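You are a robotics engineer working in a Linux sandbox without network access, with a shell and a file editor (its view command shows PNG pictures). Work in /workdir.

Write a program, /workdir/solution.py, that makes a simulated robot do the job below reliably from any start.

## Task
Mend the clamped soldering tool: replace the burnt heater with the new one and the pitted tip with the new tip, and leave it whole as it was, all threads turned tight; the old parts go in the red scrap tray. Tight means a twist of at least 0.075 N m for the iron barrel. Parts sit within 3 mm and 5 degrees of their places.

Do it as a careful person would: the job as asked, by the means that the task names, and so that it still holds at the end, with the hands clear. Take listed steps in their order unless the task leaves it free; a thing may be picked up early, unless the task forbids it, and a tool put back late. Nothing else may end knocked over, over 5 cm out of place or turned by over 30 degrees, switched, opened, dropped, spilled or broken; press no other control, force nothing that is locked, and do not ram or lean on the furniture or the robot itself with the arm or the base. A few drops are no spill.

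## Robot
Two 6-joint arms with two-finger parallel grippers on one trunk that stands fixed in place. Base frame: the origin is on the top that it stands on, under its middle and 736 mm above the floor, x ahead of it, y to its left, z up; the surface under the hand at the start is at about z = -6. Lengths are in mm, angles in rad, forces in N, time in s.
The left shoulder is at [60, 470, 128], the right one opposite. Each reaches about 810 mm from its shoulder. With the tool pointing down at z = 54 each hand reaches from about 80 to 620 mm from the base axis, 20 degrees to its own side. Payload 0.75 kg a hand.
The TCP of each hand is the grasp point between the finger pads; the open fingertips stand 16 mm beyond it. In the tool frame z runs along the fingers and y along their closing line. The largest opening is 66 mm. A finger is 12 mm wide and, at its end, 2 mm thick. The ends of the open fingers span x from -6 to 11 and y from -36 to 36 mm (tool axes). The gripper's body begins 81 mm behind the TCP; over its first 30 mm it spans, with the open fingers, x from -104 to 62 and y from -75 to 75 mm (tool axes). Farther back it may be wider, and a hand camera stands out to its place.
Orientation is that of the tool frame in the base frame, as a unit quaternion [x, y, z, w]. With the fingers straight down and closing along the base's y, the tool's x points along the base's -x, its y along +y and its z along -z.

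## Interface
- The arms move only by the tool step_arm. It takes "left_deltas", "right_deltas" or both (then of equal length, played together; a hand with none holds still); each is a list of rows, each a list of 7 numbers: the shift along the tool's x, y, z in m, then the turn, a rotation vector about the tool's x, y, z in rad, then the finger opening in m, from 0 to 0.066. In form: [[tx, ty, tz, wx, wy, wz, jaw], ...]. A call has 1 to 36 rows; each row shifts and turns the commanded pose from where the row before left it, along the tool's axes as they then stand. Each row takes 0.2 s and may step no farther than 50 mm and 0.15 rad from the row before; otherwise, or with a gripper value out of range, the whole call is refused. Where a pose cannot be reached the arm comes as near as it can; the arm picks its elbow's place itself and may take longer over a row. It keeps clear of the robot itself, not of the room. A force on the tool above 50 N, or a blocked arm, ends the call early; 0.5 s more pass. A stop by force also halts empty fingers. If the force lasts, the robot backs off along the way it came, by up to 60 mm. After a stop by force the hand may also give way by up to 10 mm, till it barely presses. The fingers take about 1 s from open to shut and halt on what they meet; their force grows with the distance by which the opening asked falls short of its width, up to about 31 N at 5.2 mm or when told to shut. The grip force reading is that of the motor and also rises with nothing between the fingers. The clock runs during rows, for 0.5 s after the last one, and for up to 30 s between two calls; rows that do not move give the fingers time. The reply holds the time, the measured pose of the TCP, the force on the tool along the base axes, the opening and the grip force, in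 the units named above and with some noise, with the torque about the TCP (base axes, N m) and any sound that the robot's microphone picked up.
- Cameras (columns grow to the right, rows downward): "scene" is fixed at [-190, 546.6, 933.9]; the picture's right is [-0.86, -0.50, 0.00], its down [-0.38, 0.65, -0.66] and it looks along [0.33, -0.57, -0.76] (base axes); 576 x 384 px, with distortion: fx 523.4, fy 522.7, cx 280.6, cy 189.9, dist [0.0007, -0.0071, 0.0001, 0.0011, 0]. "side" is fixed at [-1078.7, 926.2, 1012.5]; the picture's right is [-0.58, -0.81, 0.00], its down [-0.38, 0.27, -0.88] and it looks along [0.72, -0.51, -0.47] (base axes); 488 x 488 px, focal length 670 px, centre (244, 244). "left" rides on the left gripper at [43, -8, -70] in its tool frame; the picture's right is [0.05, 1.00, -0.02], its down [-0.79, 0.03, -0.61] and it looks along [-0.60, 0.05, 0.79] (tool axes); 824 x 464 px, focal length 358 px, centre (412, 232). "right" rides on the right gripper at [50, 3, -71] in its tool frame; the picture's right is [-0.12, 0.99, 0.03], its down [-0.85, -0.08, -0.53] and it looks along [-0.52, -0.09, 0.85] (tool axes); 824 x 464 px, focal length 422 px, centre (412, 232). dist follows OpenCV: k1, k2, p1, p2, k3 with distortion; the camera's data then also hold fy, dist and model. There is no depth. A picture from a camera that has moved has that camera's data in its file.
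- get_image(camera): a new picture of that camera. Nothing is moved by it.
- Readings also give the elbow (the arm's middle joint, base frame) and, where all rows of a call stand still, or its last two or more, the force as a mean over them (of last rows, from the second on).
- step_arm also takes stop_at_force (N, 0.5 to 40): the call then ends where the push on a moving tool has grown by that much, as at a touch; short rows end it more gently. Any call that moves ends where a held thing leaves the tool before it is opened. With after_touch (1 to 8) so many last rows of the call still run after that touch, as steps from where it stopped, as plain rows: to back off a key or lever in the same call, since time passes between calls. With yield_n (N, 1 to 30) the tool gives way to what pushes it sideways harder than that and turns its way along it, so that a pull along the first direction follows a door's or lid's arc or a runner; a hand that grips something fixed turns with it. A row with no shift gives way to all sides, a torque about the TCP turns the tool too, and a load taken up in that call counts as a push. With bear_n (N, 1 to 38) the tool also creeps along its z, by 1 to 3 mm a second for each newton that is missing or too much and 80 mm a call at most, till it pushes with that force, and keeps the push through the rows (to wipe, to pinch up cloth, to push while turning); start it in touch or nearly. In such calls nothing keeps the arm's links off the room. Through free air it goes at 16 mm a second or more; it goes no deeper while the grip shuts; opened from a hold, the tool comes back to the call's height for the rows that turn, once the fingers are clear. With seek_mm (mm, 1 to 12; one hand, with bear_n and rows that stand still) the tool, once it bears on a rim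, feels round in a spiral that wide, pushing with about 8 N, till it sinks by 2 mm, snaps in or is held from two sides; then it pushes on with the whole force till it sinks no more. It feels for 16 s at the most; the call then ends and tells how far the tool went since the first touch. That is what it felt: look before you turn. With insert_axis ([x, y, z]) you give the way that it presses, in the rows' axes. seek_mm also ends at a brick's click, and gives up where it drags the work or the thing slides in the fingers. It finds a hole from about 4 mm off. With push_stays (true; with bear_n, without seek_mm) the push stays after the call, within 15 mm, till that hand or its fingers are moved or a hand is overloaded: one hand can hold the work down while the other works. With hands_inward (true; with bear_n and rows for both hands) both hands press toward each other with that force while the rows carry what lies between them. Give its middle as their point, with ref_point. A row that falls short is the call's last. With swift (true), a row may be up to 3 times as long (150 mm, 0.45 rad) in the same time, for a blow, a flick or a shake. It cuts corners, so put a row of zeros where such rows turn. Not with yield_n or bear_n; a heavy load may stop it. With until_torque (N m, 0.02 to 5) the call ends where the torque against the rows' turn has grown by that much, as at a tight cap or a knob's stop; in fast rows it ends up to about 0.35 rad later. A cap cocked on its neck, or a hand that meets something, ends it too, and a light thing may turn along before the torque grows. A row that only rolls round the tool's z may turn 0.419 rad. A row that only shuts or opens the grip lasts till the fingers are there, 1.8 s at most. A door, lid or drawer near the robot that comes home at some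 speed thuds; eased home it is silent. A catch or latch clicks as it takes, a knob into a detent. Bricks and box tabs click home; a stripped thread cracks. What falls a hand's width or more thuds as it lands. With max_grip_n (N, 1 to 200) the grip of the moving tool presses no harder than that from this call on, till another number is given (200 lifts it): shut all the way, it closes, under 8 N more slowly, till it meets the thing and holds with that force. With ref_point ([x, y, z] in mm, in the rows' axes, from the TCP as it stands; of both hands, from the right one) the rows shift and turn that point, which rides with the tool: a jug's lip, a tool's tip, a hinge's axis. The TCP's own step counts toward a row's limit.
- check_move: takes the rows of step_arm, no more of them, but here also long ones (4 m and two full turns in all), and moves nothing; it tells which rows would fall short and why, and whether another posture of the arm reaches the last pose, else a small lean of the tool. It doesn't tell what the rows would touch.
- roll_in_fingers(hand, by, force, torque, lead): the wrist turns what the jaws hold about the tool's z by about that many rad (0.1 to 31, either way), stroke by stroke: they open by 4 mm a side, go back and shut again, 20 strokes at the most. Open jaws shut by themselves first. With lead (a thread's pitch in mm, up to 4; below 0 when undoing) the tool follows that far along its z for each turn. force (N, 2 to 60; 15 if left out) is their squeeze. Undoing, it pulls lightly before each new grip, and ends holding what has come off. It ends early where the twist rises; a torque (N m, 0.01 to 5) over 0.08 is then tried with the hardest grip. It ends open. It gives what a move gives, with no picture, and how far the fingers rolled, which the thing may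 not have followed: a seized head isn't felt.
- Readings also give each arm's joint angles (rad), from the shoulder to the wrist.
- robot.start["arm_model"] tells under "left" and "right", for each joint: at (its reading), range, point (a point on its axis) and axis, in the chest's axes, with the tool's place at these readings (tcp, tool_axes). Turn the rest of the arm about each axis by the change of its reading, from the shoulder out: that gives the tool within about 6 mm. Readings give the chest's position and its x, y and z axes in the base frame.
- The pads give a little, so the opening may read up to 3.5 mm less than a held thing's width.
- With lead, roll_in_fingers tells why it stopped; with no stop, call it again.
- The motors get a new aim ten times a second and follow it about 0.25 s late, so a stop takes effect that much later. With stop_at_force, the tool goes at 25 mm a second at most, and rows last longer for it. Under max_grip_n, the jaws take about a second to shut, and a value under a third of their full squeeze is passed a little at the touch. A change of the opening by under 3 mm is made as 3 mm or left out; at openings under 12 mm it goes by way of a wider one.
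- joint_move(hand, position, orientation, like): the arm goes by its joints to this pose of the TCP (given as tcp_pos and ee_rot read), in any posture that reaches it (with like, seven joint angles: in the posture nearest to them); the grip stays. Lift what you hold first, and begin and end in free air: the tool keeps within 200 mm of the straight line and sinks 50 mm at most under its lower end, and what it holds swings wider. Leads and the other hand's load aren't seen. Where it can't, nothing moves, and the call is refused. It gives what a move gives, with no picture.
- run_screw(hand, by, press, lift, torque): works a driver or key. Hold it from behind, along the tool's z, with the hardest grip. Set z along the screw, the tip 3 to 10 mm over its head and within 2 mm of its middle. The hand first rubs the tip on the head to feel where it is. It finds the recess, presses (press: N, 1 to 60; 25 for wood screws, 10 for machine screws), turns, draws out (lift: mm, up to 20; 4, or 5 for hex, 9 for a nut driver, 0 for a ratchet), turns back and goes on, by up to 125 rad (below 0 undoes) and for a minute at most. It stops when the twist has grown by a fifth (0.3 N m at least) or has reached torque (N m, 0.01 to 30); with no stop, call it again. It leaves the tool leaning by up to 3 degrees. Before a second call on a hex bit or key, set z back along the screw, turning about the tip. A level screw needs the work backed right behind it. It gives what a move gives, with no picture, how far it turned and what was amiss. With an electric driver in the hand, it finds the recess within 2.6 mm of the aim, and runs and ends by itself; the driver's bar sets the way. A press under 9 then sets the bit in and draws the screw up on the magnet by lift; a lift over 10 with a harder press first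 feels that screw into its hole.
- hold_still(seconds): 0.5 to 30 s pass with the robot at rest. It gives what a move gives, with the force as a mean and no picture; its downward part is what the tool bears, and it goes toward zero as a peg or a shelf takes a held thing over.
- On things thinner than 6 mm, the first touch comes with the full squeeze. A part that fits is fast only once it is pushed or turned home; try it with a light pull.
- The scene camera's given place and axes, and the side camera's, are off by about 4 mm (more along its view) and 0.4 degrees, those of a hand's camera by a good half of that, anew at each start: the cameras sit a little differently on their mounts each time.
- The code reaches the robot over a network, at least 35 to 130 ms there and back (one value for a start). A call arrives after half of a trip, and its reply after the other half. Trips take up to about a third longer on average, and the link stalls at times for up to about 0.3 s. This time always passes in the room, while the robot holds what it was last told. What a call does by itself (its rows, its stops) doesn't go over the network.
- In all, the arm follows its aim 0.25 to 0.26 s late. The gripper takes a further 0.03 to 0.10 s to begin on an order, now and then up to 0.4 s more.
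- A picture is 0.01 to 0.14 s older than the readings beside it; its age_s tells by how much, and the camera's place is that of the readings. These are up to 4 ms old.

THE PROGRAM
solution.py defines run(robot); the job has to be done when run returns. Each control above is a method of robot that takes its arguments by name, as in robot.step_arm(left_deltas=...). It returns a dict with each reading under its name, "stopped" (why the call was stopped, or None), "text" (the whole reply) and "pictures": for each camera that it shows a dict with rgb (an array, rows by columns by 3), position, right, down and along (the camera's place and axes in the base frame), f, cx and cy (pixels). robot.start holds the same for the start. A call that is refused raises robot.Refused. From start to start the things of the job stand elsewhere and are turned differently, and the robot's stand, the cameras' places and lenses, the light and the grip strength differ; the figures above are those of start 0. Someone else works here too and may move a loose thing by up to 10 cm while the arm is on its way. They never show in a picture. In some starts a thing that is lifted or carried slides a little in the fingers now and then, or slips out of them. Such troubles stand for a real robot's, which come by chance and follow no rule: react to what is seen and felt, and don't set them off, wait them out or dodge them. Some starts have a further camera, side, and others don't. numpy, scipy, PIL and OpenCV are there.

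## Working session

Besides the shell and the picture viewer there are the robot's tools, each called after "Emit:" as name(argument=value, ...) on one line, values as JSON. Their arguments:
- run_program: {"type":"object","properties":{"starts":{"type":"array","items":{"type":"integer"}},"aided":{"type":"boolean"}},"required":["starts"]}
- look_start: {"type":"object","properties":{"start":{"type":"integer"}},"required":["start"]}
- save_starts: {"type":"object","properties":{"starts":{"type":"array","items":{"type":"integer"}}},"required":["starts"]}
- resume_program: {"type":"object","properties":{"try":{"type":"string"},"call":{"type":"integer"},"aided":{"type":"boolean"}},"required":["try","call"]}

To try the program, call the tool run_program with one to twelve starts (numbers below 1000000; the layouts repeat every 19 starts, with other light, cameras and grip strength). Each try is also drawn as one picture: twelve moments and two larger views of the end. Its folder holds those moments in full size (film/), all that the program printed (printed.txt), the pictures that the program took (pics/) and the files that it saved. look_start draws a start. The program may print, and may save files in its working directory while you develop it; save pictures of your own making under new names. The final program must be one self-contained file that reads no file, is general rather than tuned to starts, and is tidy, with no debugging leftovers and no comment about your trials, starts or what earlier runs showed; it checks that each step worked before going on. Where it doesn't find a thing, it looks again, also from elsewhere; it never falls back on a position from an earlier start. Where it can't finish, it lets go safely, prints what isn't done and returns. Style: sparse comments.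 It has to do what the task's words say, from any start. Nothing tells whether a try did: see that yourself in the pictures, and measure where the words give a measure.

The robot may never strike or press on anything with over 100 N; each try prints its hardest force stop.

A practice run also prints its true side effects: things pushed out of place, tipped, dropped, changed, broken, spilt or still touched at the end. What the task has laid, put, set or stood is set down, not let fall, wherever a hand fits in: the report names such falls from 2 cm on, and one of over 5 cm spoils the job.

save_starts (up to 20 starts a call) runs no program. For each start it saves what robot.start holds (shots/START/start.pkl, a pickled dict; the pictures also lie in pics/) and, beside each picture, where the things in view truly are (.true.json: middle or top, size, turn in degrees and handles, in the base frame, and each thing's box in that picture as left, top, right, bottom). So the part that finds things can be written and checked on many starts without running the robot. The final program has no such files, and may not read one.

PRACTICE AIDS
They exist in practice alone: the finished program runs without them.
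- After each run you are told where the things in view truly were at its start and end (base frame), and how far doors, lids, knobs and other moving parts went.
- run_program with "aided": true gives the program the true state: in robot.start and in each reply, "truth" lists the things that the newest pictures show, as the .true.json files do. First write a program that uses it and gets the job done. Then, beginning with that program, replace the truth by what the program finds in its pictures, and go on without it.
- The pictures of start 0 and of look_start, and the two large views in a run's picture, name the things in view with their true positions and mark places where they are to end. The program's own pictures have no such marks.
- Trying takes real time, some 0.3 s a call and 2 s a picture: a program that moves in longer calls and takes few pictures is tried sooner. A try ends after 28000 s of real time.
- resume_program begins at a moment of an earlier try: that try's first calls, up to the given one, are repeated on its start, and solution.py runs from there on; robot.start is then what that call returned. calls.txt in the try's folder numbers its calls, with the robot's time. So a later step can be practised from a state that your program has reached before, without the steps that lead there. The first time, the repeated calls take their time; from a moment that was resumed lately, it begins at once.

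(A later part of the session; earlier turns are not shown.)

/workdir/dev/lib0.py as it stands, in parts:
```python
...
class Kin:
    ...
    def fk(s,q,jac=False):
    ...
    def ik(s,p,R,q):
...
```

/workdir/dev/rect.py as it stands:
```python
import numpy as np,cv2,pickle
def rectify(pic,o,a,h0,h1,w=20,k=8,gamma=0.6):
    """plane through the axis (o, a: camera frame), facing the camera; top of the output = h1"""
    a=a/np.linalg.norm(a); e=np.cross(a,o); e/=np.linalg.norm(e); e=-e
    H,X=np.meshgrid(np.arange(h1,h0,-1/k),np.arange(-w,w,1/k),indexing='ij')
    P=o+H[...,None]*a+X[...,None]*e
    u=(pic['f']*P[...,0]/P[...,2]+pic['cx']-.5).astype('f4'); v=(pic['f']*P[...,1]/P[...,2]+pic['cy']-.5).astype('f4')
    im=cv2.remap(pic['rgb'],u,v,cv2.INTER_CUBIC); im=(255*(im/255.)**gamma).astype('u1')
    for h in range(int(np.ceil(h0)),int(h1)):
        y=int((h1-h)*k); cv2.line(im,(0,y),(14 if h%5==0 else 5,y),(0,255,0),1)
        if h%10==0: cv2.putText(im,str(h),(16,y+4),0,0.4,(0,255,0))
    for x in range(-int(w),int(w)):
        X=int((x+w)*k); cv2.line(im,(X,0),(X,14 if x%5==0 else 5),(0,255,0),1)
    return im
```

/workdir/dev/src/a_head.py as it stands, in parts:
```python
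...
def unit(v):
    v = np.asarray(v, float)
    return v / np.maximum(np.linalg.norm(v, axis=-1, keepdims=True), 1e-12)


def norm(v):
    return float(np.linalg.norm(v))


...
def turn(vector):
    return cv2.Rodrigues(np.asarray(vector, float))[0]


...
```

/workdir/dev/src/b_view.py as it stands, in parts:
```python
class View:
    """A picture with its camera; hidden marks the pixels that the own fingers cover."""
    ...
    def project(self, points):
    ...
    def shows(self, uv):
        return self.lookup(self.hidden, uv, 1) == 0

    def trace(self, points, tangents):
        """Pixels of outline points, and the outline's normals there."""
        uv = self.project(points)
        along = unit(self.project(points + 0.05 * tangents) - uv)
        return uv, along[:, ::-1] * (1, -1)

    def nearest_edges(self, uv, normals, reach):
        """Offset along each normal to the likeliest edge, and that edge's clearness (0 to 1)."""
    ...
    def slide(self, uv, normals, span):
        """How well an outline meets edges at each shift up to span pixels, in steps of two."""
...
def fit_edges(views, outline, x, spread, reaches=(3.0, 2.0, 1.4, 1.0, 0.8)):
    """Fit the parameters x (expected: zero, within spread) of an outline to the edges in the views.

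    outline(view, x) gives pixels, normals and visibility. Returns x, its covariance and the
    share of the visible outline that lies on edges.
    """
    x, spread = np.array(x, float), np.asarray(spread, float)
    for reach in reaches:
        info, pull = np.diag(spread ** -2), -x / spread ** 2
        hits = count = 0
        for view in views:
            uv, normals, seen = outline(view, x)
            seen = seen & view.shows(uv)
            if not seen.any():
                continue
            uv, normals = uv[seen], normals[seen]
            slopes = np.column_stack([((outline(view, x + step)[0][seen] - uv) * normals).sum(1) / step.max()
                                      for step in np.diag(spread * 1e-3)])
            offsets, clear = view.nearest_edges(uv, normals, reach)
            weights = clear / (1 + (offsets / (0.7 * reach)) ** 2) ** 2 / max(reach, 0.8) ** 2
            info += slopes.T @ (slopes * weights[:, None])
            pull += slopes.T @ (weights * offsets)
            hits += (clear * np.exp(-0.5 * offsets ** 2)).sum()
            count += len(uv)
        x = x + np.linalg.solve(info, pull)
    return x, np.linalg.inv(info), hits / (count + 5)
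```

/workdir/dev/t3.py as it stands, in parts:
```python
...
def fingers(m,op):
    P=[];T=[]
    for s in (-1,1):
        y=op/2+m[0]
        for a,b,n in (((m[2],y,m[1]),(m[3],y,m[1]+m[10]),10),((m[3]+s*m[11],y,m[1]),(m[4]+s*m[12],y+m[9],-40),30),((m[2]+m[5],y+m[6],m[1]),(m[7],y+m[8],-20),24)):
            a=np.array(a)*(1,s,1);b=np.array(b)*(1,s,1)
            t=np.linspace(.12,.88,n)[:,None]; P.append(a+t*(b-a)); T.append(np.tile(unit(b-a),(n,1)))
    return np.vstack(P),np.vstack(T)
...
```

View /workdir/dev/m0.png

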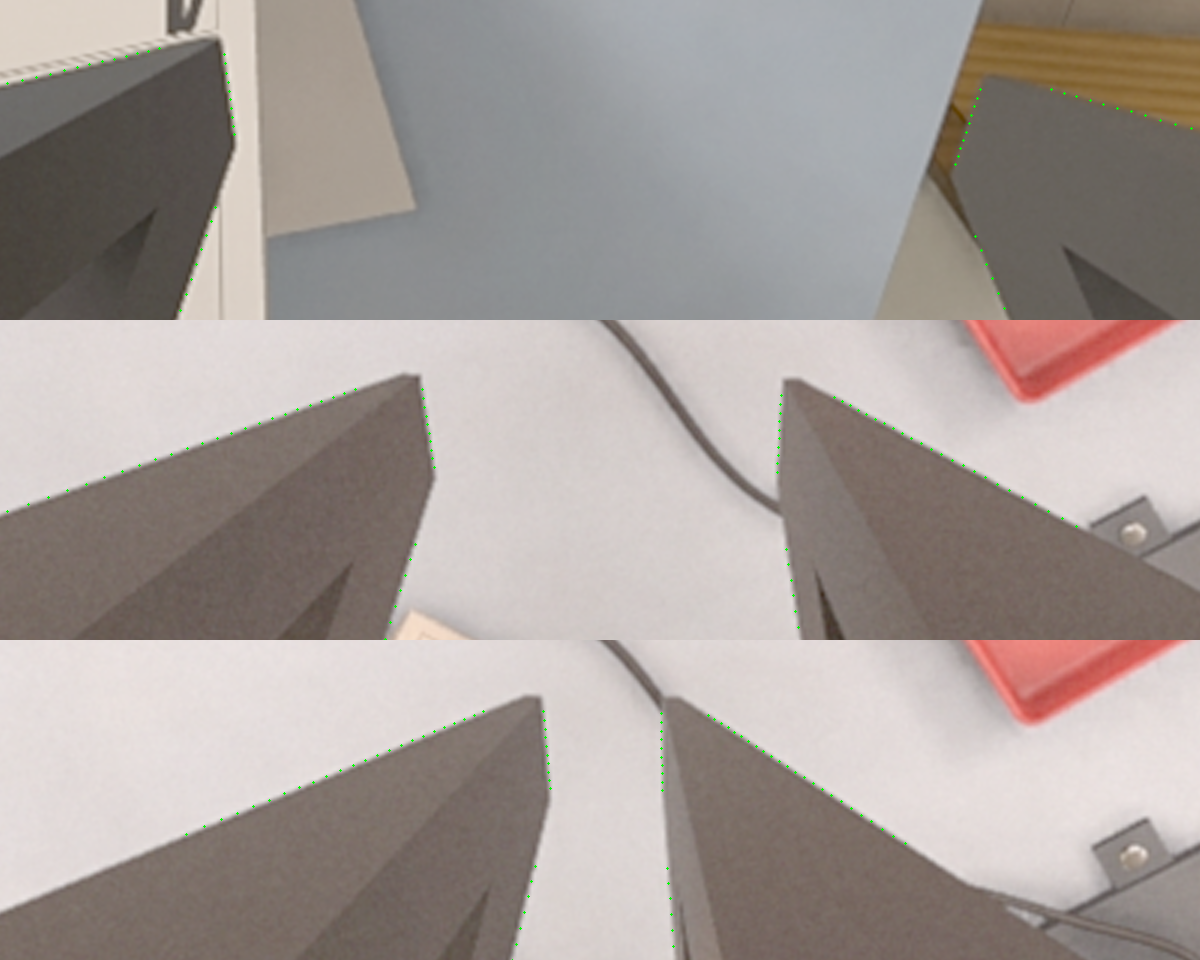

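```bash
cd /workdir/dev; cat > src/c_solid.py <<'E'
class Solid:
    """A round part. Its profile lists (radius, height, sharp rim?) from below, in mm at size 1."""

    def __init__(self, profile, low=-np.inf, high=np.inf, pitch=1.0):
        self.profile = profile
        self.radii, self.heights = np.array(profile, float).T[:2]
        sides, rims = [], []
        for (r0, h0, _), (r1, h1, _) in zip(profile, profile[1:]):
            count = int((h1 - h0) / pitch)
            for t in (np.arange(1, count) / max(count, 1)):
                sides += [(r0 + t * (r1 - r0), h0 + t * (h1 - h0), (r1 - r0) / (h1 - h0), s) for s in (-1, 1)]
        for r, h, sharp in profile:
            count = 2 * max(int(np.pi * r / pitch * 1.3), 1)
            rims += [(r, h, 2 * np.pi * i / count) for i in range(count) if sharp]
        self.sides = np.array([s for s in sides if low <= s[1] <= high]).reshape(-1, 4)
        self.rims = np.array([s for s in rims if low <= s[1] <= high]).reshape(-1, 3)
        self.middle = float(self.sides[:, 1].mean())

    def between(self, low, high):
        return Solid(self.profile, low, high)

    def contour(self, eye, foot, axis, size):
        """Points and tangents of the outline as seen from eye, and which of them exist."""
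        height = (eye - foot) @ axis
        out = eye - foot - height * axis
        front = unit(out)
        side = np.cross(axis, front)
        r, h, slope, sign = self.sides.T
        cosine = (r * size + slope * (height - h * size)) / max(norm(out), 1e-6)
        angles = np.r_[sign * np.arccos(np.clip(cosine, -1, 1)), self.rims[:, 2]][:, None]
        spokes = np.cos(angles) * front + np.sin(angles) * side
        r, h = np.r_[r, self.rims[:, 0]][:, None], np.r_[h, self.rims[:, 1]][:, None]
        points = foot + size * (r * spokes + h * axis)
        tangents = np.cos(angles) * side - np.sin(angles) * front
        tangents[:len(slope)] = unit(axis + slope[:, None] * spokes[:len(slope)])
        valid = np.abs((unit(points - eye) * tangents).sum(1)) < 0.96
        valid[:len(slope)] = np.abs(cosine) < 0.95
        return points, tangents, valid

    def covers(self, eye, points, foot, axis, size, margin=-0.15):
        """Which points the solid hides from eye."""
        steps = np.geomspace(0.5, 70, 28)[:, None, None]
        local = (points + unit(eye - points) * steps - foot) / size
        h = local @ axis
        r = np.sqrt(np.maximum((local ** 2).sum(-1) - h ** 2, 0))
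        return (r < np.interp(h, self.heights, self.radii, -9, -9) + margin).any(0)


class Sighting:
    """Where a solid was seen: its foot and axis, and how well it matched (0 to 1)."""

    def __init__(self, solid, foot, axis, size, match=0.0):
        self.solid, self.foot, self.axis, self.size, self.match = solid, foot, axis, size, match

    def at(self, height):
        return self.foot + self.axis * height * self.size

    def moved(self, x, basis):
        """Shifted by x[:3] and tipped about its middle by x[3:5]."""
        axis = unit(self.axis + x[3:5] @ basis)
        middle = self.at(self.solid.middle) + x[:3]
        return Sighting(self.solid, middle - axis * self.solid.middle * self.size, axis, self.size)

    def outline(self, view, screens=None):
        pose = (self.foot, self.axis, self.size)
        points, tangents, seen = self.solid.contour(view.place, *pose)
        if screens is not None:
            seen &= ~self.solid.covers(view.place, points, *pose)
            for other in screens:
                seen &= ~other.solid.covers(view.place, points, other.foot, other.axis, other.size, 0.3)
        return (*view.trace(points, tangents), seen)


def locate(view, guess, shift, tilt, screens=(), depth=None, tries=5):
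    """Find a solid in a view, about shift mm (depth mm along the view) and tilt rad from a guess."""
    middle = guess.at(guess.solid.middle)
    distance = norm(middle - view.place)
    sight = unit(middle - view.place)
    across = unit(np.cross(sight, guess.axis))
    basis = np.array([across, np.cross(guess.axis, across)])
    frame = np.array([across, np.cross(across, sight), sight])
    spread = np.array([shift, shift, depth or shift, tilt, tilt])

    def posed(x):
        return guess.moved(np.r_[x[:3] @ frame, x[3:]], basis)

    def outline(view, x, full=True):
        return posed(x).outline(view, screens if full else None)

    per_mm = view.focal[0] / distance
    half_length = max(np.ptp(guess.solid.sides[:, 1]) * per_mm / 2, 10.0)
    to_pixels = (view.project(middle + frame[:2]) - view.project(middle)).T
    if abs(np.linalg.det(to_pixels)) < 1e-3 or not view.shows(outline(view, np.zeros(5))[0]).any():
        return Sighting(guess.solid, guess.foot, guess.axis, guess.size)

    def ladder(limit, step):
        return step * np.arange(-round(limit / step), round(limit / step) + 1)

    candidates = []
    for lean_by in ladder(2.2 * tilt, 3 / half_length):
        for deeper in ladder(2.2 * spread[2], 5 * distance / half_length):
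            x = np.array([0, 0, deeper, lean_by, 0.0])
            uv, normals, seen = outline(view, x)
            scores, steps = view.slide(uv[seen], normals[seen], 2.6 * shift * per_mm)
            moves = np.stack(np.meshgrid(steps, steps), -1) @ np.linalg.inv(to_pixels).T * (1 + deeper / distance)
            scores = scores - 0.006 * ((moves ** 2).sum(-1) / shift ** 2 + ((x / spread) ** 2).sum())
            peaks = np.argwhere(scores >= cv2.dilate(scores, np.ones((5, 5))))
            for i, j in sorted(peaks, key=lambda p: -scores[p[0], p[1]])[:3]:
                candidates.append((scores[i, j], np.r_[moves[i, j], x[2:]]))
    best = None
    for _, x in sorted(candidates, key=lambda c: -c[0])[:tries]:
        x, _, match = fit_edges([view], outline, x, spread)
        merit = match - 0.008 * ((x / spread) ** 2).sum()
        if best is None or merit > best[0]:
            best = merit, x, match
    found = posed(best[1])
    found.match = best[2]
    return found


def raised(profile, by):
    return [(r, h + by, sharp) for r, h, sharp in profile]


def finger_outline(opening):
    """Points and tangents, in the tool frame, along the edges of both fingers."""
    points, tangents = [], []
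    for a, b, count in (((8.3, -0.14, 15.3), (-1.5, -0.14, 15.4), 10),
                        ((-1.5, -0.14, 15.3), (-21.6, 5.47, -40), 30),
                        ((8.3, 2.0, 15.3), (15.4, 17.37, -20), 24)):
        for side in (-1, 1):
            start, end = (np.array([a, b]) + (0, opening / 2, 0)) * (1, side, 1)
            points.append(start + np.linspace(0.12, 0.88, count)[:, None] * (end - start))
            tangents.append(np.tile(unit(end - start), (count, 1)))
    return np.vstack(points), np.vstack(tangents)


def fit_mount(pictures, openings, place, axes):
    """Correct a hand camera's place and axes (tool frame) by where it sees its own fingers."""
    views = {View(picture, place, axes): finger_outline(opening) for picture, opening in zip(pictures, openings)}

    def outline(view, x, full=True):
        points, tangents = views[view]
        spin = turn(x[3:])
        return (*view.trace((points - x[:3] - place) @ spin + place, tangents @ spin), np.ones(len(points), bool))

    fits = []
    for view in views:
        for deeper in (-5, -2.5, 0, 2.5, 5):
            x = np.r_[axes[2] * deeper, 0, 0, 0]
            scores, steps = view.slide(*outline(view, x)[:2], 40)
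            i, j = np.unravel_index(scores.argmax(), scores.shape)
            x[:3] -= (axes[0] * steps[j] + axes[1] * steps[i]) * 85 / view.focal[0]
            fits.append(fit_edges(views, outline, x, [2.5] * 3 + [0.004] * 3, (8, 5, 3, 2, 1.4, 1, 1)))
    x, _, match = max(fits, key=lambda fit: fit[2])
    return place + x[:3], axes @ turn(x[3:]).T, match


def finger_mask(view, position, axes, opening):
    """Mark the pixels that the fingers of a hand at this pose cover."""
    blade = [(9, -0.6, 16), (9, 2.6, 16), (-2.2, -0.6, 16), (-2.2, 2.6, 16), (-29, 7, -60), (-29, 36, -60),
             (24.5, 7, -60), (24.5, 36, -60)]
    loop = [(x, y, z) for x, z in ((15, -22), (33, -40), (36, -52), (33, -62)) for y in (5, 38)]
    for side in (-1, 1):
        for corners in (blade, loop):
            points = position + ((np.array(corners) + (0, opening / 2, 0)) * (1, side, 1)) @ axes.T
            hull = cv2.convexHull(np.clip(view.project(points), -9999, 9999).astype(np.int32))
            cv2.fillConvexPoly(view.hidden, hull, 1)


E
sed -i 's/outline(view, x + step)\[0\]/outline(view, x + step, False)[0]/' src/b_view.py
cat > src/d_parts.py <<'E'
GRIP = [(10.8, -44, 0), (10.8, -23, 0), (10.1, -22.9, 0), (10.3, -12.5, 0), (12.9, -4.5, 0), (12.9, 0, 1)]
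BARREL = [(12.6, 0, 1), (12.6, 23.5, 0), (11.1, 28.3, 1), (5.2, 28.3, 1), (5.2, 76, 0), (4.0, 79, 1)]
POINT = [(2.5, 79, 1), (2.4, 81.5, 0), (0.4, 94, 1)]
WHOLE = Solid(GRIP + [(12.6, 0, 0)] + BARREL[1:] + POINT)


E
cat > common.py <<'E'
import pickle,glob,time,sys,os
D=os.path.dirname(os.path.abspath(__file__))
exec(''.join(open(f).read() for f in sorted(glob.glob(D+'/src/[a-y]_*.py'))))
from PIL import Image
from rect import rectify
np.set_printoptions(precision=2,suppress=True,linewidth=200)
def mount(o,p,n):
    R=Rotation.from_quat(o[n+'_ee_rot']).as_matrix(); return R.T@(p['position']-o[n+'_tcp_pos']), np.array([p['right'],p['down'],p['along']])@R
def draw(v,sights,k=2,pad=25,gamma=.6,size=None):
    im=(255*(v.rgb/255)**gamma).astype('u1'); e=cv2.morphologyEx(v.hidden,cv2.MORPH_GRADIENT,np.ones((2,2),'u1')); im[e>0]=(0,0,255)
    U=[]
    for s in sights:
        uv,n,ok=s.outline(v,[t for t in sights if t is not s]); U.append(uv[ok&v.shows(uv)])
    A=np.vstack(U) if U else np.zeros((0,2))
    if not len(A): A=np.array([[0,0],[800,460.]])
    a=np.maximum(A.min(0)-pad,0).astype(int); b=np.minimum((A.max(0)+pad).astype(int),im.shape[1::-1])
    if size: k=min(size[0]/(b-a)[0],size[1]/(b-a)[1])
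    im=cv2.resize(im[a[1]:b[1],a[0]:b[0]],None,fx=k,fy=k,interpolation=cv2.INTER_CUBIC)
    for u,c in zip(U,[(0,255,0),(255,0,255),(0,255,255),(255,0,0)]):
        for p in ((u-a+.5)*k).astype(int):
            if 0<=p[1]<im.shape[0] and 0<=p[0]<im.shape[1]: im[p[1],p[0]]=c
    return np.ascontiguousarray(im[::-1,::-1])
def sheet(ims,path='m0.png',W=1700):
    x=y=h=0; pos=[]
    for i in ims:
        if x+i.shape[1]>W: x=0;y+=h;h=0
        pos.append((x,y)); x+=i.shape[1]; h=max(h,i.shape[0])
    S=Image.new('RGB',(min(W,sum(i.shape[1] for i in ims)),y+h))
    for i,p in zip(ims,pos): S.paste(Image.fromarray(i),p)
    S.save(os.path.join(D,path))
E
cat > t4.py <<'E'
from common import *
ims=[];OUT=[]
for s,size in ((0,1.0),(8,1.005),(5,.912),(2,1.005)):
    d=pickle.load(open(f'../shots/{s}/start.pkl','rb')); L=pickle.load(open(f'../runs/004_start{s}/log.pkl','rb'))
    for n in ('left','right'):
        F=[(o['pictures'][n],t[2][n+'_opening']) for t,c,o in L if c==n and t[0]=='finger' and t[1]>20]
        C,M,m=fit_mount(*zip(*F),*mount(d,d['pictures'][n],n)); C0,M0=mount(d,d['pictures'][n],n)
        for t,c,o in L:
            if c!=n or t[0]!='iron': continue
            p=o['pictures'][n]; R=np.array([p['right'],p['down'],p['along']]).T@M0; P=p['position']-R@C0
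            v=View(p,P+R@C,M@R.T); finger_mask(v,P,R,66)
            b=[x for x in o['truth'] if x['name']=='iron barrel'][0]; foot=np.array(b['centre'])-UP*39.5*size
            t0=time.time(); f=locate(v,Sighting(WHOLE,foot,UP,size),8,0.05)
            print(s,n,'%.2f'%f.match,f.at(50)-foot-UP*50*size,np.degrees(f.axis[:2]),'%.2f'%(time.time()-t0))
            OUT.append((s,n,v,f,foot,P,R))
            if s==5: ims.append(draw(v,[f],size=(200,480)))
sheet(ims)
E
python3 t4.py || rm m0.png
```

```text
0 left 0.77 [-0.63  4.15 -5.02] [ 1.08 -1.08] 0.17
0 left 0.77 [ 0.72  5.64 -3.46] [ 0.89 -0.33] 0.34
0 left 0.73 [ 1.26  5.59 -2.94] [ 1.02 -0.51] 0.69
0 left 0.76 [ 3.77  5.86 -4.35] [ 1.25 -1.09] 0.64
0 left 0.77 [ 5.59  5.57 -4.77] [ 1.07 -0.47] 0.66
0 left 0.84 [ 6.53  5.62 -4.95] [ 0.84 -0.29] 0.31
0 left 0.76 [-0.77  4.45 -4.78] [ 1.02 -0.83] 0.21
0 left 0.76 [ 0.55  4.56 -0.9 ] [ 1.19 -0.03] 0.37
0 left 0.73 [ 0.24  5.71 -4.7 ] [ 0.68 -0.7 ] 0.37
0 right 0.77 [-9.7   4.95  6.86] [ 1.87 -1.86] 0.21
0 right 0.76 [-5.88  1.63  5.34] [ 1.85 -2.42] 0.44
0 right 0.73 [-3.61  1.9   3.24] [ 1.8  -1.68] 0.84
0 right 0.68 [ 1.12 -0.45  4.55] [ 1.94 -0.99] 0.78
0 right 0.78 [ 5.24 -3.16  4.31] [ 2.   -1.41] 0.94
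0 right 0.76 [ 6.8  -2.03  4.42] [2.23 0.45] 0.44
0 right 0.77 [-9.54  4.52  7.01] [ 2.01 -1.79] 0.23
0 right 0.73 [-9.84  0.31 -0.58] [ 1.89 -1.49] 0.45
0 right 0.73 [-2.34  4.06  8.99] [ 1.75 -2.87] 0.46
8 left 0.78 [-2.85 -1.87  7.03] [0.33 1.41] 0.22
8 left 0.77 [-3.08 -0.7   5.85] [0.28 1.56] 0.43
8 left 0.73 [-2.94 -0.1   5.51] [0.25 1.53] 1.00
8 left 0.71 [-3.18  1.51  5.75] [0.72 0.99] 0.83
8 left 0.74 [-2.16  1.14  5.43] [0.73 1.06] 1.18
8 left 0.82 [-1.14  0.3   5.11] [ 1.04 -0.14] 0.50
8 left 0.78 [-2.58 -1.29  7.02] [0.36 1.29] 0.29
8 left 0.75 [-0.58 -0.6   5.67] [0.41 1.42] 0.44
8 left 0.74 [-5.03 -1.97  4.73] [0.87 1.17] 0.41
8 right 0.75 [-2.25  0.05  2.82] [ 2.38 -0.66] 0.20
8 right 0.75 [-1.21 -0.68  1.82] [ 2.23 -0.58] 0.34
8 right 0.74 [-0.87 -1.52  2.11] [ 2.23 -0.55] 0.65
8 right 0.76 [ 1.24 -4.43  2.31] [ 2.78 -2.15] 0.59
8 right 0.77 [ 4.34 -5.02  1.91] [ 2.91 -1.49] 0.72
8 right 0.80 [ 8.83 -3.5   1.28] [3.82 1.26] 0.35
8 right 0.75 [-1.86  0.08  2.56] [ 2.33 -0.35] 0.21
8 right 0.75 [-3.87 -1.62 -0.44] [ 2.18 -0.98] 0.36
8 right 0.73 [-0.14 -1.24  6.08] [ 2.35 -1.45] 0.37
5 left 0.75 [-1.46 11.68 -6.41] [ 2.56 -1.55] 0.19
5 left 0.79 [ 2.96 10.77 -4.51] [ 2.54 -0.93] 0.36
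5 left 0.74 [ 4.86  9.58 -3.18] [ 2.35 -1.  ] 0.68
5 left 0.77 [ 9.8   9.7  -5.51] [ 2.4  -0.61] 0.65
5 left 0.71 [ 6.61  7.48 -7.93] [ 2.22 -1.67] 0.72
5 left 0.76 [15.51  7.51 -8.57] [ 2.38 -2.15] 0.30
5 left 0.78 [ 0.26 13.44 -3.91] [ 2.88 -1.64] 0.19
5 left 0.78 [0.7  7.16 0.65] [ 3.31 -0.63] 0.36
5 left 0.76 [ 3.63 14.11 -4.73] [ 1.74 -1.53] 0.36
5 right 0.75 [-4.32 -4.46 -7.69] [2.36 1.73] 0.19
5 right 0.75 [ 0.87 -6.79 -6.66] [2.36 1.31] 0.35
5 right 0.73 [ 2.28 -6.86 -5.04] [2.16 0.73] 0.57
5 right 0.75 [ 7.4  -8.32 -6.05] [1.89 0.13] 0.66
5 right 0.78 [ 9.75 -7.55 -8.17] [1.92 0.79] 0.60
5 right 0.77 [13.02 -7.07 -8.88] [2.12 0.72] 0.29
5 right 0.75 [-2.88 -7.4  -5.82] [2.6  2.12] 0.20
5 right 0.74 [ 0.44 -9.2  -8.24] [1.79 1.24] 0.35
5 right 0.75 [-0.62 -5.43  0.64] [2.46 0.14] 0.36
2 left 0.71 [ 7.6  -8.39 -0.65] [-5.09  0.33] 0.21
2 left 0.74 [ 2.22 -6.94 -2.82] [-5.15  0.8 ] 0.39
2 left 0.71 [-1.01 -6.23 -2.75] [-5.29  1.09] 0.73
2 left 0.77 [-7.22 -3.82 -2.39] [-5.45  1.29] 0.70
2 left 0.74 [-13.19  -3.77  -4.12] [-5.06  0.71] 0.82
2 left 0.79 [-17.49  -4.    -4.44] [-5.44 -3.36] 0.38
2 left 0.71 [ 8.03 -7.23  0.07] [-5.01  0.42] 0.22
2 left 0.73 [ 5.86 -3.3  -9.19] [-4.53  0.52] 0.39
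2 left 0.74 [ -0.62 -10.91   3.89] [-5.04  1.18] 0.39
2 right 0.79 [-4.22 -2.19  0.96] [ 1.83 -0.7 ] 0.22
2 right 0.78 [-1.1  -2.79  0.04] [ 1.79 -0.82] 0.39
2 right 0.77 [ 0.1  -3.03  0.06] [ 1.8  -0.69] 0.75
2 right 0.73 [ 3.39 -3.98  0.5 ] [ 2.07 -0.79] 0.66
2 right 0.75 [ 6.08 -3.94 -0.98] [ 2.26 -0.21] 0.85
2 right 0.81 [ 7.96 -4.08 -1.28] [2.2  3.79] 0.35
2 right 0.80 [-3.19 -3.89  2.46] [ 1.81 -0.54] 0.22
2 right 0.77 [-2.68 -3.19 -2.37] [ 1.5  -0.13] 0.38
2 right 0.78 [-0.25 -2.14  4.74] [ 2.2  -1.02] 0.36
```

```bash
cd /workdir/dev; cat >> t4.py <<'E'
for o in OUT: o[2]._edges=None; o[2].smooth=None
pickle.dump([(s,n,v.__dict__,(f.foot,f.axis,f.size),foot,P,R) for s,n,v,f,foot,P,R in OUT],open('t4.pkl','wb'))
E
python3 t4.py >/dev/null; cat >> common.py <<'E'
def unview(d):
    v=View.__new__(View); v.__dict__.update(d); v.smooth=cv2.GaussianBlur(v.rgb.astype(np.float32),(0,0),0.6); return v
def tune_profile(items,profile,free,iters=4,low=-np.inf,high=np.inf,reach=1.5):
    """items: [view, foot, axis, size]; free: list of lists of (vertex, column) that move together"""
    profile=[list(p) for p in profile]
    for it in range(iters):
        S=Solid(profile,low,high); H=np.eye(len(free))*1.; g=np.zeros(len(free)); ms=[]
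        pr=np.array(profile,float)
        W=np.zeros((len(S.sides)+len(S.rims),len(pr)))
        for i,(r,h,_,_) in enumerate(S.sides):
            k=np.searchsorted(pr[:,1],h)-1; t=(h-pr[k,1])/(pr[k+1,1]-pr[k,1]); W[i,k]=1-t; W[i,k+1]=t
        for i,(r,h,_) in enumerate(S.rims): W[len(S.sides)+i,np.argmin(abs(pr[:,0]-r)+abs(pr[:,1]-h))]=1
        for item in items:
            v,foot,axis,size=item[:4]; g0=Sighting(S,foot,axis,size); basis=np.array([[1.,0,0],[0,1,0]])
            ol=lambda v,x,full=True:g0.moved(x,basis).outline(v,() if full else None)
            sd=np.array([3,3,3,.03,.03]); x,_,m=fit_edges([v],ol,np.zeros(5),sd,(1.4,1,.8)); f=g0.moved(x,basis); item[1:3]=f.foot,f.axis; ms.append(m)
            uv,n,ok=ol(v,x); ok&=v.shows(uv); off,cl=v.nearest_edges(uv,n,reach); w=ok*cl/(1+(off/reach)**2)**2
            Jp=np.column_stack([((ol(v,x+e,False)[0]-uv)*n).sum(1)/e.max() for e in np.diag(sd*1e-3)])
            P=S.contour(v.place,f.foot,f.axis,size)[0]; rad=P-f.foot; rad=unit(rad-np.outer(rad@f.axis,f.axis))
            d=[((v.project(P+.01*size*rad)-uv)*n).sum(1)*100,((v.project(P+.01*size*f.axis)-uv)*n).sum(1)*100]
            Jm=np.column_stack([sum(W[:,k]*d[c] for k,c in grp) for grp in free])
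            A=Jp.T@(Jp*w[:,None])+np.diag(sd**-2.); B=Jp.T@(Jm*w[:,None]); K=np.linalg.solve(A,B)
            H+=Jm.T@(Jm*w[:,None])-B.T@K; g+=Jm.T@(w*off)-K.T@(Jp.T@(w*off))
        dz=np.linalg.solve(H,g)
        for grp,z in zip(free,dz):
            for k,c in grp: profile[k][c]+=z
        print('%.3f'%np.mean(ms),[(round(float(r),2),round(float(h),2),s) for r,h,s in profile] if it==iters-1 else '')
    return profile
E
cat > t5.py <<'E'
from common import *
O=pickle.load(open('t4.pkl','rb'))
items=[[unview(o[2]),*o[3]] for o in O]
print(list(enumerate(WHOLE.profile)))
free=[[(0,0),(1,0)],[(2,0)],[(3,0)],[(3,1)],[(4,0),(5,0)],[(4,1)],[(6,0),(7,0)],[(7,1)],[(8,0)],[(8,1),(9,1)],[(9,0),(10,0)],[(10,1)],[(11,0)],[(12,0),(13,0)],[(13,1)],[(14,0)],[(14,1)]]
tune_profile(items,WHOLE.profile,free)
pickle.dump([o[:3]+(tuple(i[1:]),)+o[4:] for o,i in zip(O,items)],open('t5.pkl','wb'))
E
python3 t5.py
cat > t6.py <<'E'
from common import *
import lib0
from scipy.optimize import least_squares
O=pickle.load(open('t5.pkl','rb'))
for s in (0,8,5,2):
    d=pickle.load(open(f'../shots/{s}/start.pkl','rb')); L=pickle.load(open(f'../runs/004_start{s}/log.pkl','rb'))
    for n in ('left','right'):
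        K=lib0.Kin(d['arm_model'][n],np.array([0,0,128.]))
        qs=[np.array(t[2][n+'_joint angles'])[lib0.J6] for t,c,o in L if c==n and t[0]=='iron']
        ob=[o for o in O if o[:2]==(s,n)]; qs=[K.ik(o[5],o[6],q) for o,q in zip(ob,qs)]
        def res(z,raw=False):
            r=[]
            for o,q in zip(ob,qs):
                foot,axis,size=o[3]; P,R=o[5:7]; p,Rt=K.fk(q+z[:6]*.03); p=p+Rt@z[6:9]*TS+z[9:12]*BS
                m=p+Rt@R.T@(foot+axis*30*size-P)-o[4]-UP*30*size; a=Rt@R.T@axis
                sight=unit(foot+axis*30-o[2]['place']); ac=unit(np.cross(sight,UP))
                r.append([m@ac,m@np.cross(ac,sight),m@sight,np.degrees(a@ac),np.degrees(a@np.cross(UP,ac))])
            return np.array(r) if raw else np.r_[(np.array(r)/[.5,.5,1,.15,.6]).ravel(),z]
        for TS,BS in ((0,1),(8,1),(0,10)):
            z=least_squares(res,np.zeros(12)).x
            print(s,n,TS,BS,res(z,True).std(0),np.degrees(z[:6]*.03),z[6:9]*TS,z[9:]*BS)
E
python3 t6.py
```

```text
[(0, (10.8, -44, 0)), (1, (10.8, -23, 0)), (2, (10.1, -22.9, 0)), (3, (10.3, -12.5, 0)), (4, (12.9, -4.5, 0)), (5, (12.9, 0, 1)), (6, (12.6, 0, 0)), (7, (12.6, 23.5, 0)), (8, (11.1, 28.3, 1)), (9, (5.2, 28.3, 1)), (10, (5.2, 76, 0)), (11, (4.0, 79, 1)), (12, (2.5, 79, 1)), (13, (2.4, 81.5, 0)), (14, (0.4, 94, 1))]
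0.755 
0.793 
0.798 
0.799 [(11.25, -44.0, 0), (11.25, -23.0, 0), (10.06, -22.9, 0), (10.27, -12.68, 0), (12.92, -5.72, 0), (12.92, 0.0, 1), (12.81, 0.0, 0), (12.81, 23.35, 0), (11.19, 28.01, 1), (5.3, 28.01, 1), (5.3, 76.52, 0), (4.06, 79.0, 1), (2.81, 79.0, 1), (2.71, 81.51, 0), (0.44, 94.41, 1)]
0 left 0 1 [0.3  0.17 0.98 0.08 0.52] [ 0.7   0.01 -0.7  -1.14 -0.19  0.25] [ 0. -0.  0.] [-0.07  0.06 -1.53]
0 left 8 1 [0.28 0.26 0.89 0.08 0.52] [ 0.69 -0.14 -0.7  -1.13 -0.18  0.21] [ 1.59 -0.11  1.69] [ 0.04 -0.42 -0.6 ]
0 left 0 10 [0.3  0.18 0.83 0.09 0.52] [ 0.37 -0.15 -1.02 -1.14  0.07  0.21] [-0.  0.  0.] [-2.98 -0.33 -4.78]
0 right 0 1 [0.6  0.35 0.45 0.09 0.32] [ 0.73  0.29 -0.44 -2.87  1.53  0.73] [-0. -0.  0.] [ 0.23  1.12 -1.08]
0 right 8 1 [0.59 0.33 0.43 0.09 0.32] [ 0.65  0.14 -0.34 -2.84  1.45  0.68] [0.17 0.6  2.  ] [ 0.13  0.69 -0.09]
0 right 0 10 [0.6  0.31 0.47 0.1  0.32] [ 0.44 -0.09 -0.26 -2.87  1.58  0.72] [ 0. -0.  0.] [-1.62  3.07 -2.48]
8 left 0 1 [0.23 0.17 0.53 0.06 0.6 ] [-0.28  0.45 -0.41 -0.31  1.08 -0.91] [-0. -0.  0.] [ 0.19 -0.56 -1.46]
8 left 8 1 [0.16 0.2  0.43 0.07 0.61] [-0.17  0.27 -0.32 -0.32  1.02 -0.9 ] [0.59 0.78 2.26] [ 0.13 -0.34 -0.33]
8 left 0 10 [0.16 0.21 0.41 0.08 0.61] [ 0.04  0.22 -0.57 -0.32  1.29 -0.91] [-0. -0. -0.] [ 2.68 -0.24 -4.07]
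8 right 0 1 [0.24 0.21 0.86 0.06 0.48] [ 0.45  0.32 -0.67 -1.57  0.74 -2.15] [-0. -0. -0.] [ 0.05  0.35 -2.11]
8 right 8 1 [0.18 0.35 0.65 0.1  0.49] [ 0.43  0.02 -0.54 -1.55  0.67 -2.2 ] [1.58 0.25 3.09] [ 0.14  0.62 -0.57]
8 right 0 10 [0.16 0.24 0.63 0.12 0.49] [ 0.34 -0.02 -0.95 -1.56  1.06 -2.2 ] [ 0.  0. -0.] [-0.75  1.02 -6.52]
5 left 0 1 [1.87 0.62 0.99 0.15 0.47] [ 1.37 -0.21  0.18 -1.9  -2.18 -0.76] [-0. -0. -0.] [ 0.16 -0.67 -1.43]
5 left 8 1 [1.85 0.56 0.85 0.15 0.48] [ 1.08 -0.4   0.29 -1.83 -2.24 -0.87] [ 0.2  -2.12  2.33] [ 0.07 -0.24 -0.41]
5 left 0 10 [1.85 0.68 0.91 0.14 0.48] [ 1.44 -0.52  0.16 -1.89 -2.04 -0.8 ] [ 0. -0.  0.] [ 0.92 -1.28 -3.76]
5 right 0 1 [0.48 0.56 1.43 0.15 0.97] [ 1.26 -0.29 -0.42 -2.44 -0.9   0.48] [-0. -0. -0.] [-0.22 -0.15 -1.81]
5 right 8 1 [0.49 0.63 1.16 0.17 0.97] [ 1.26 -0.52 -0.44 -2.42 -0.86  0.42] [2.27 0.04 2.75] [-0.12  0.26 -0.29]
5 right 0 10 [0.5  0.64 1.19 0.15 0.98] [ 0.07 -0.35 -0.9  -2.44 -0.58  0.45] [ 0. -0.  0.] [-10.39   1.12  -5.3 ]
2 left 0 1 [0.47 0.43 1.17 0.12 0.5 ] [-1.58 -1.3   0.35  3.98  0.92  2.28] [-0.  0.  0.] [ 0.03  1.7  -0.85]
2 left 8 1 [0.5  0.43 0.71 0.13 0.5 ] [-1.68 -1.41  0.21  3.99  1.02  2.27] [ 2.3  -0.51  1.81] [0.04 1.1  0.36]
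2 left 0 10 [0.49 0.37 0.68 0.13 0.5 ] [-1.33 -0.72 -0.73  3.97  1.35  2.29] [-0.  0.  0.] [ 1.79  5.26 -4.  ]
2 right 0 1 [0.24 0.47 0.9  0.09 0.36] [ 0.6   0.32 -0.78 -1.81  0.64 -0.43] [-0. -0. -0.] [-0.05  0.51 -1.4 ]
2 right 8 1 [0.23 0.49 0.79 0.09 0.36] [ 0.62  0.05 -0.6  -1.8   0.53 -0.45] [ 0.94 -0.21  2.71] [-0.04  0.61 -0.12]
2 right 0 10 [0.24 0.49 0.81 0.09 0.36] [ 0.32 -0.03 -0.82 -1.81  0.81 -0.44] [ 0.  0. -0.] [-2.59  1.42 -4.39]
```

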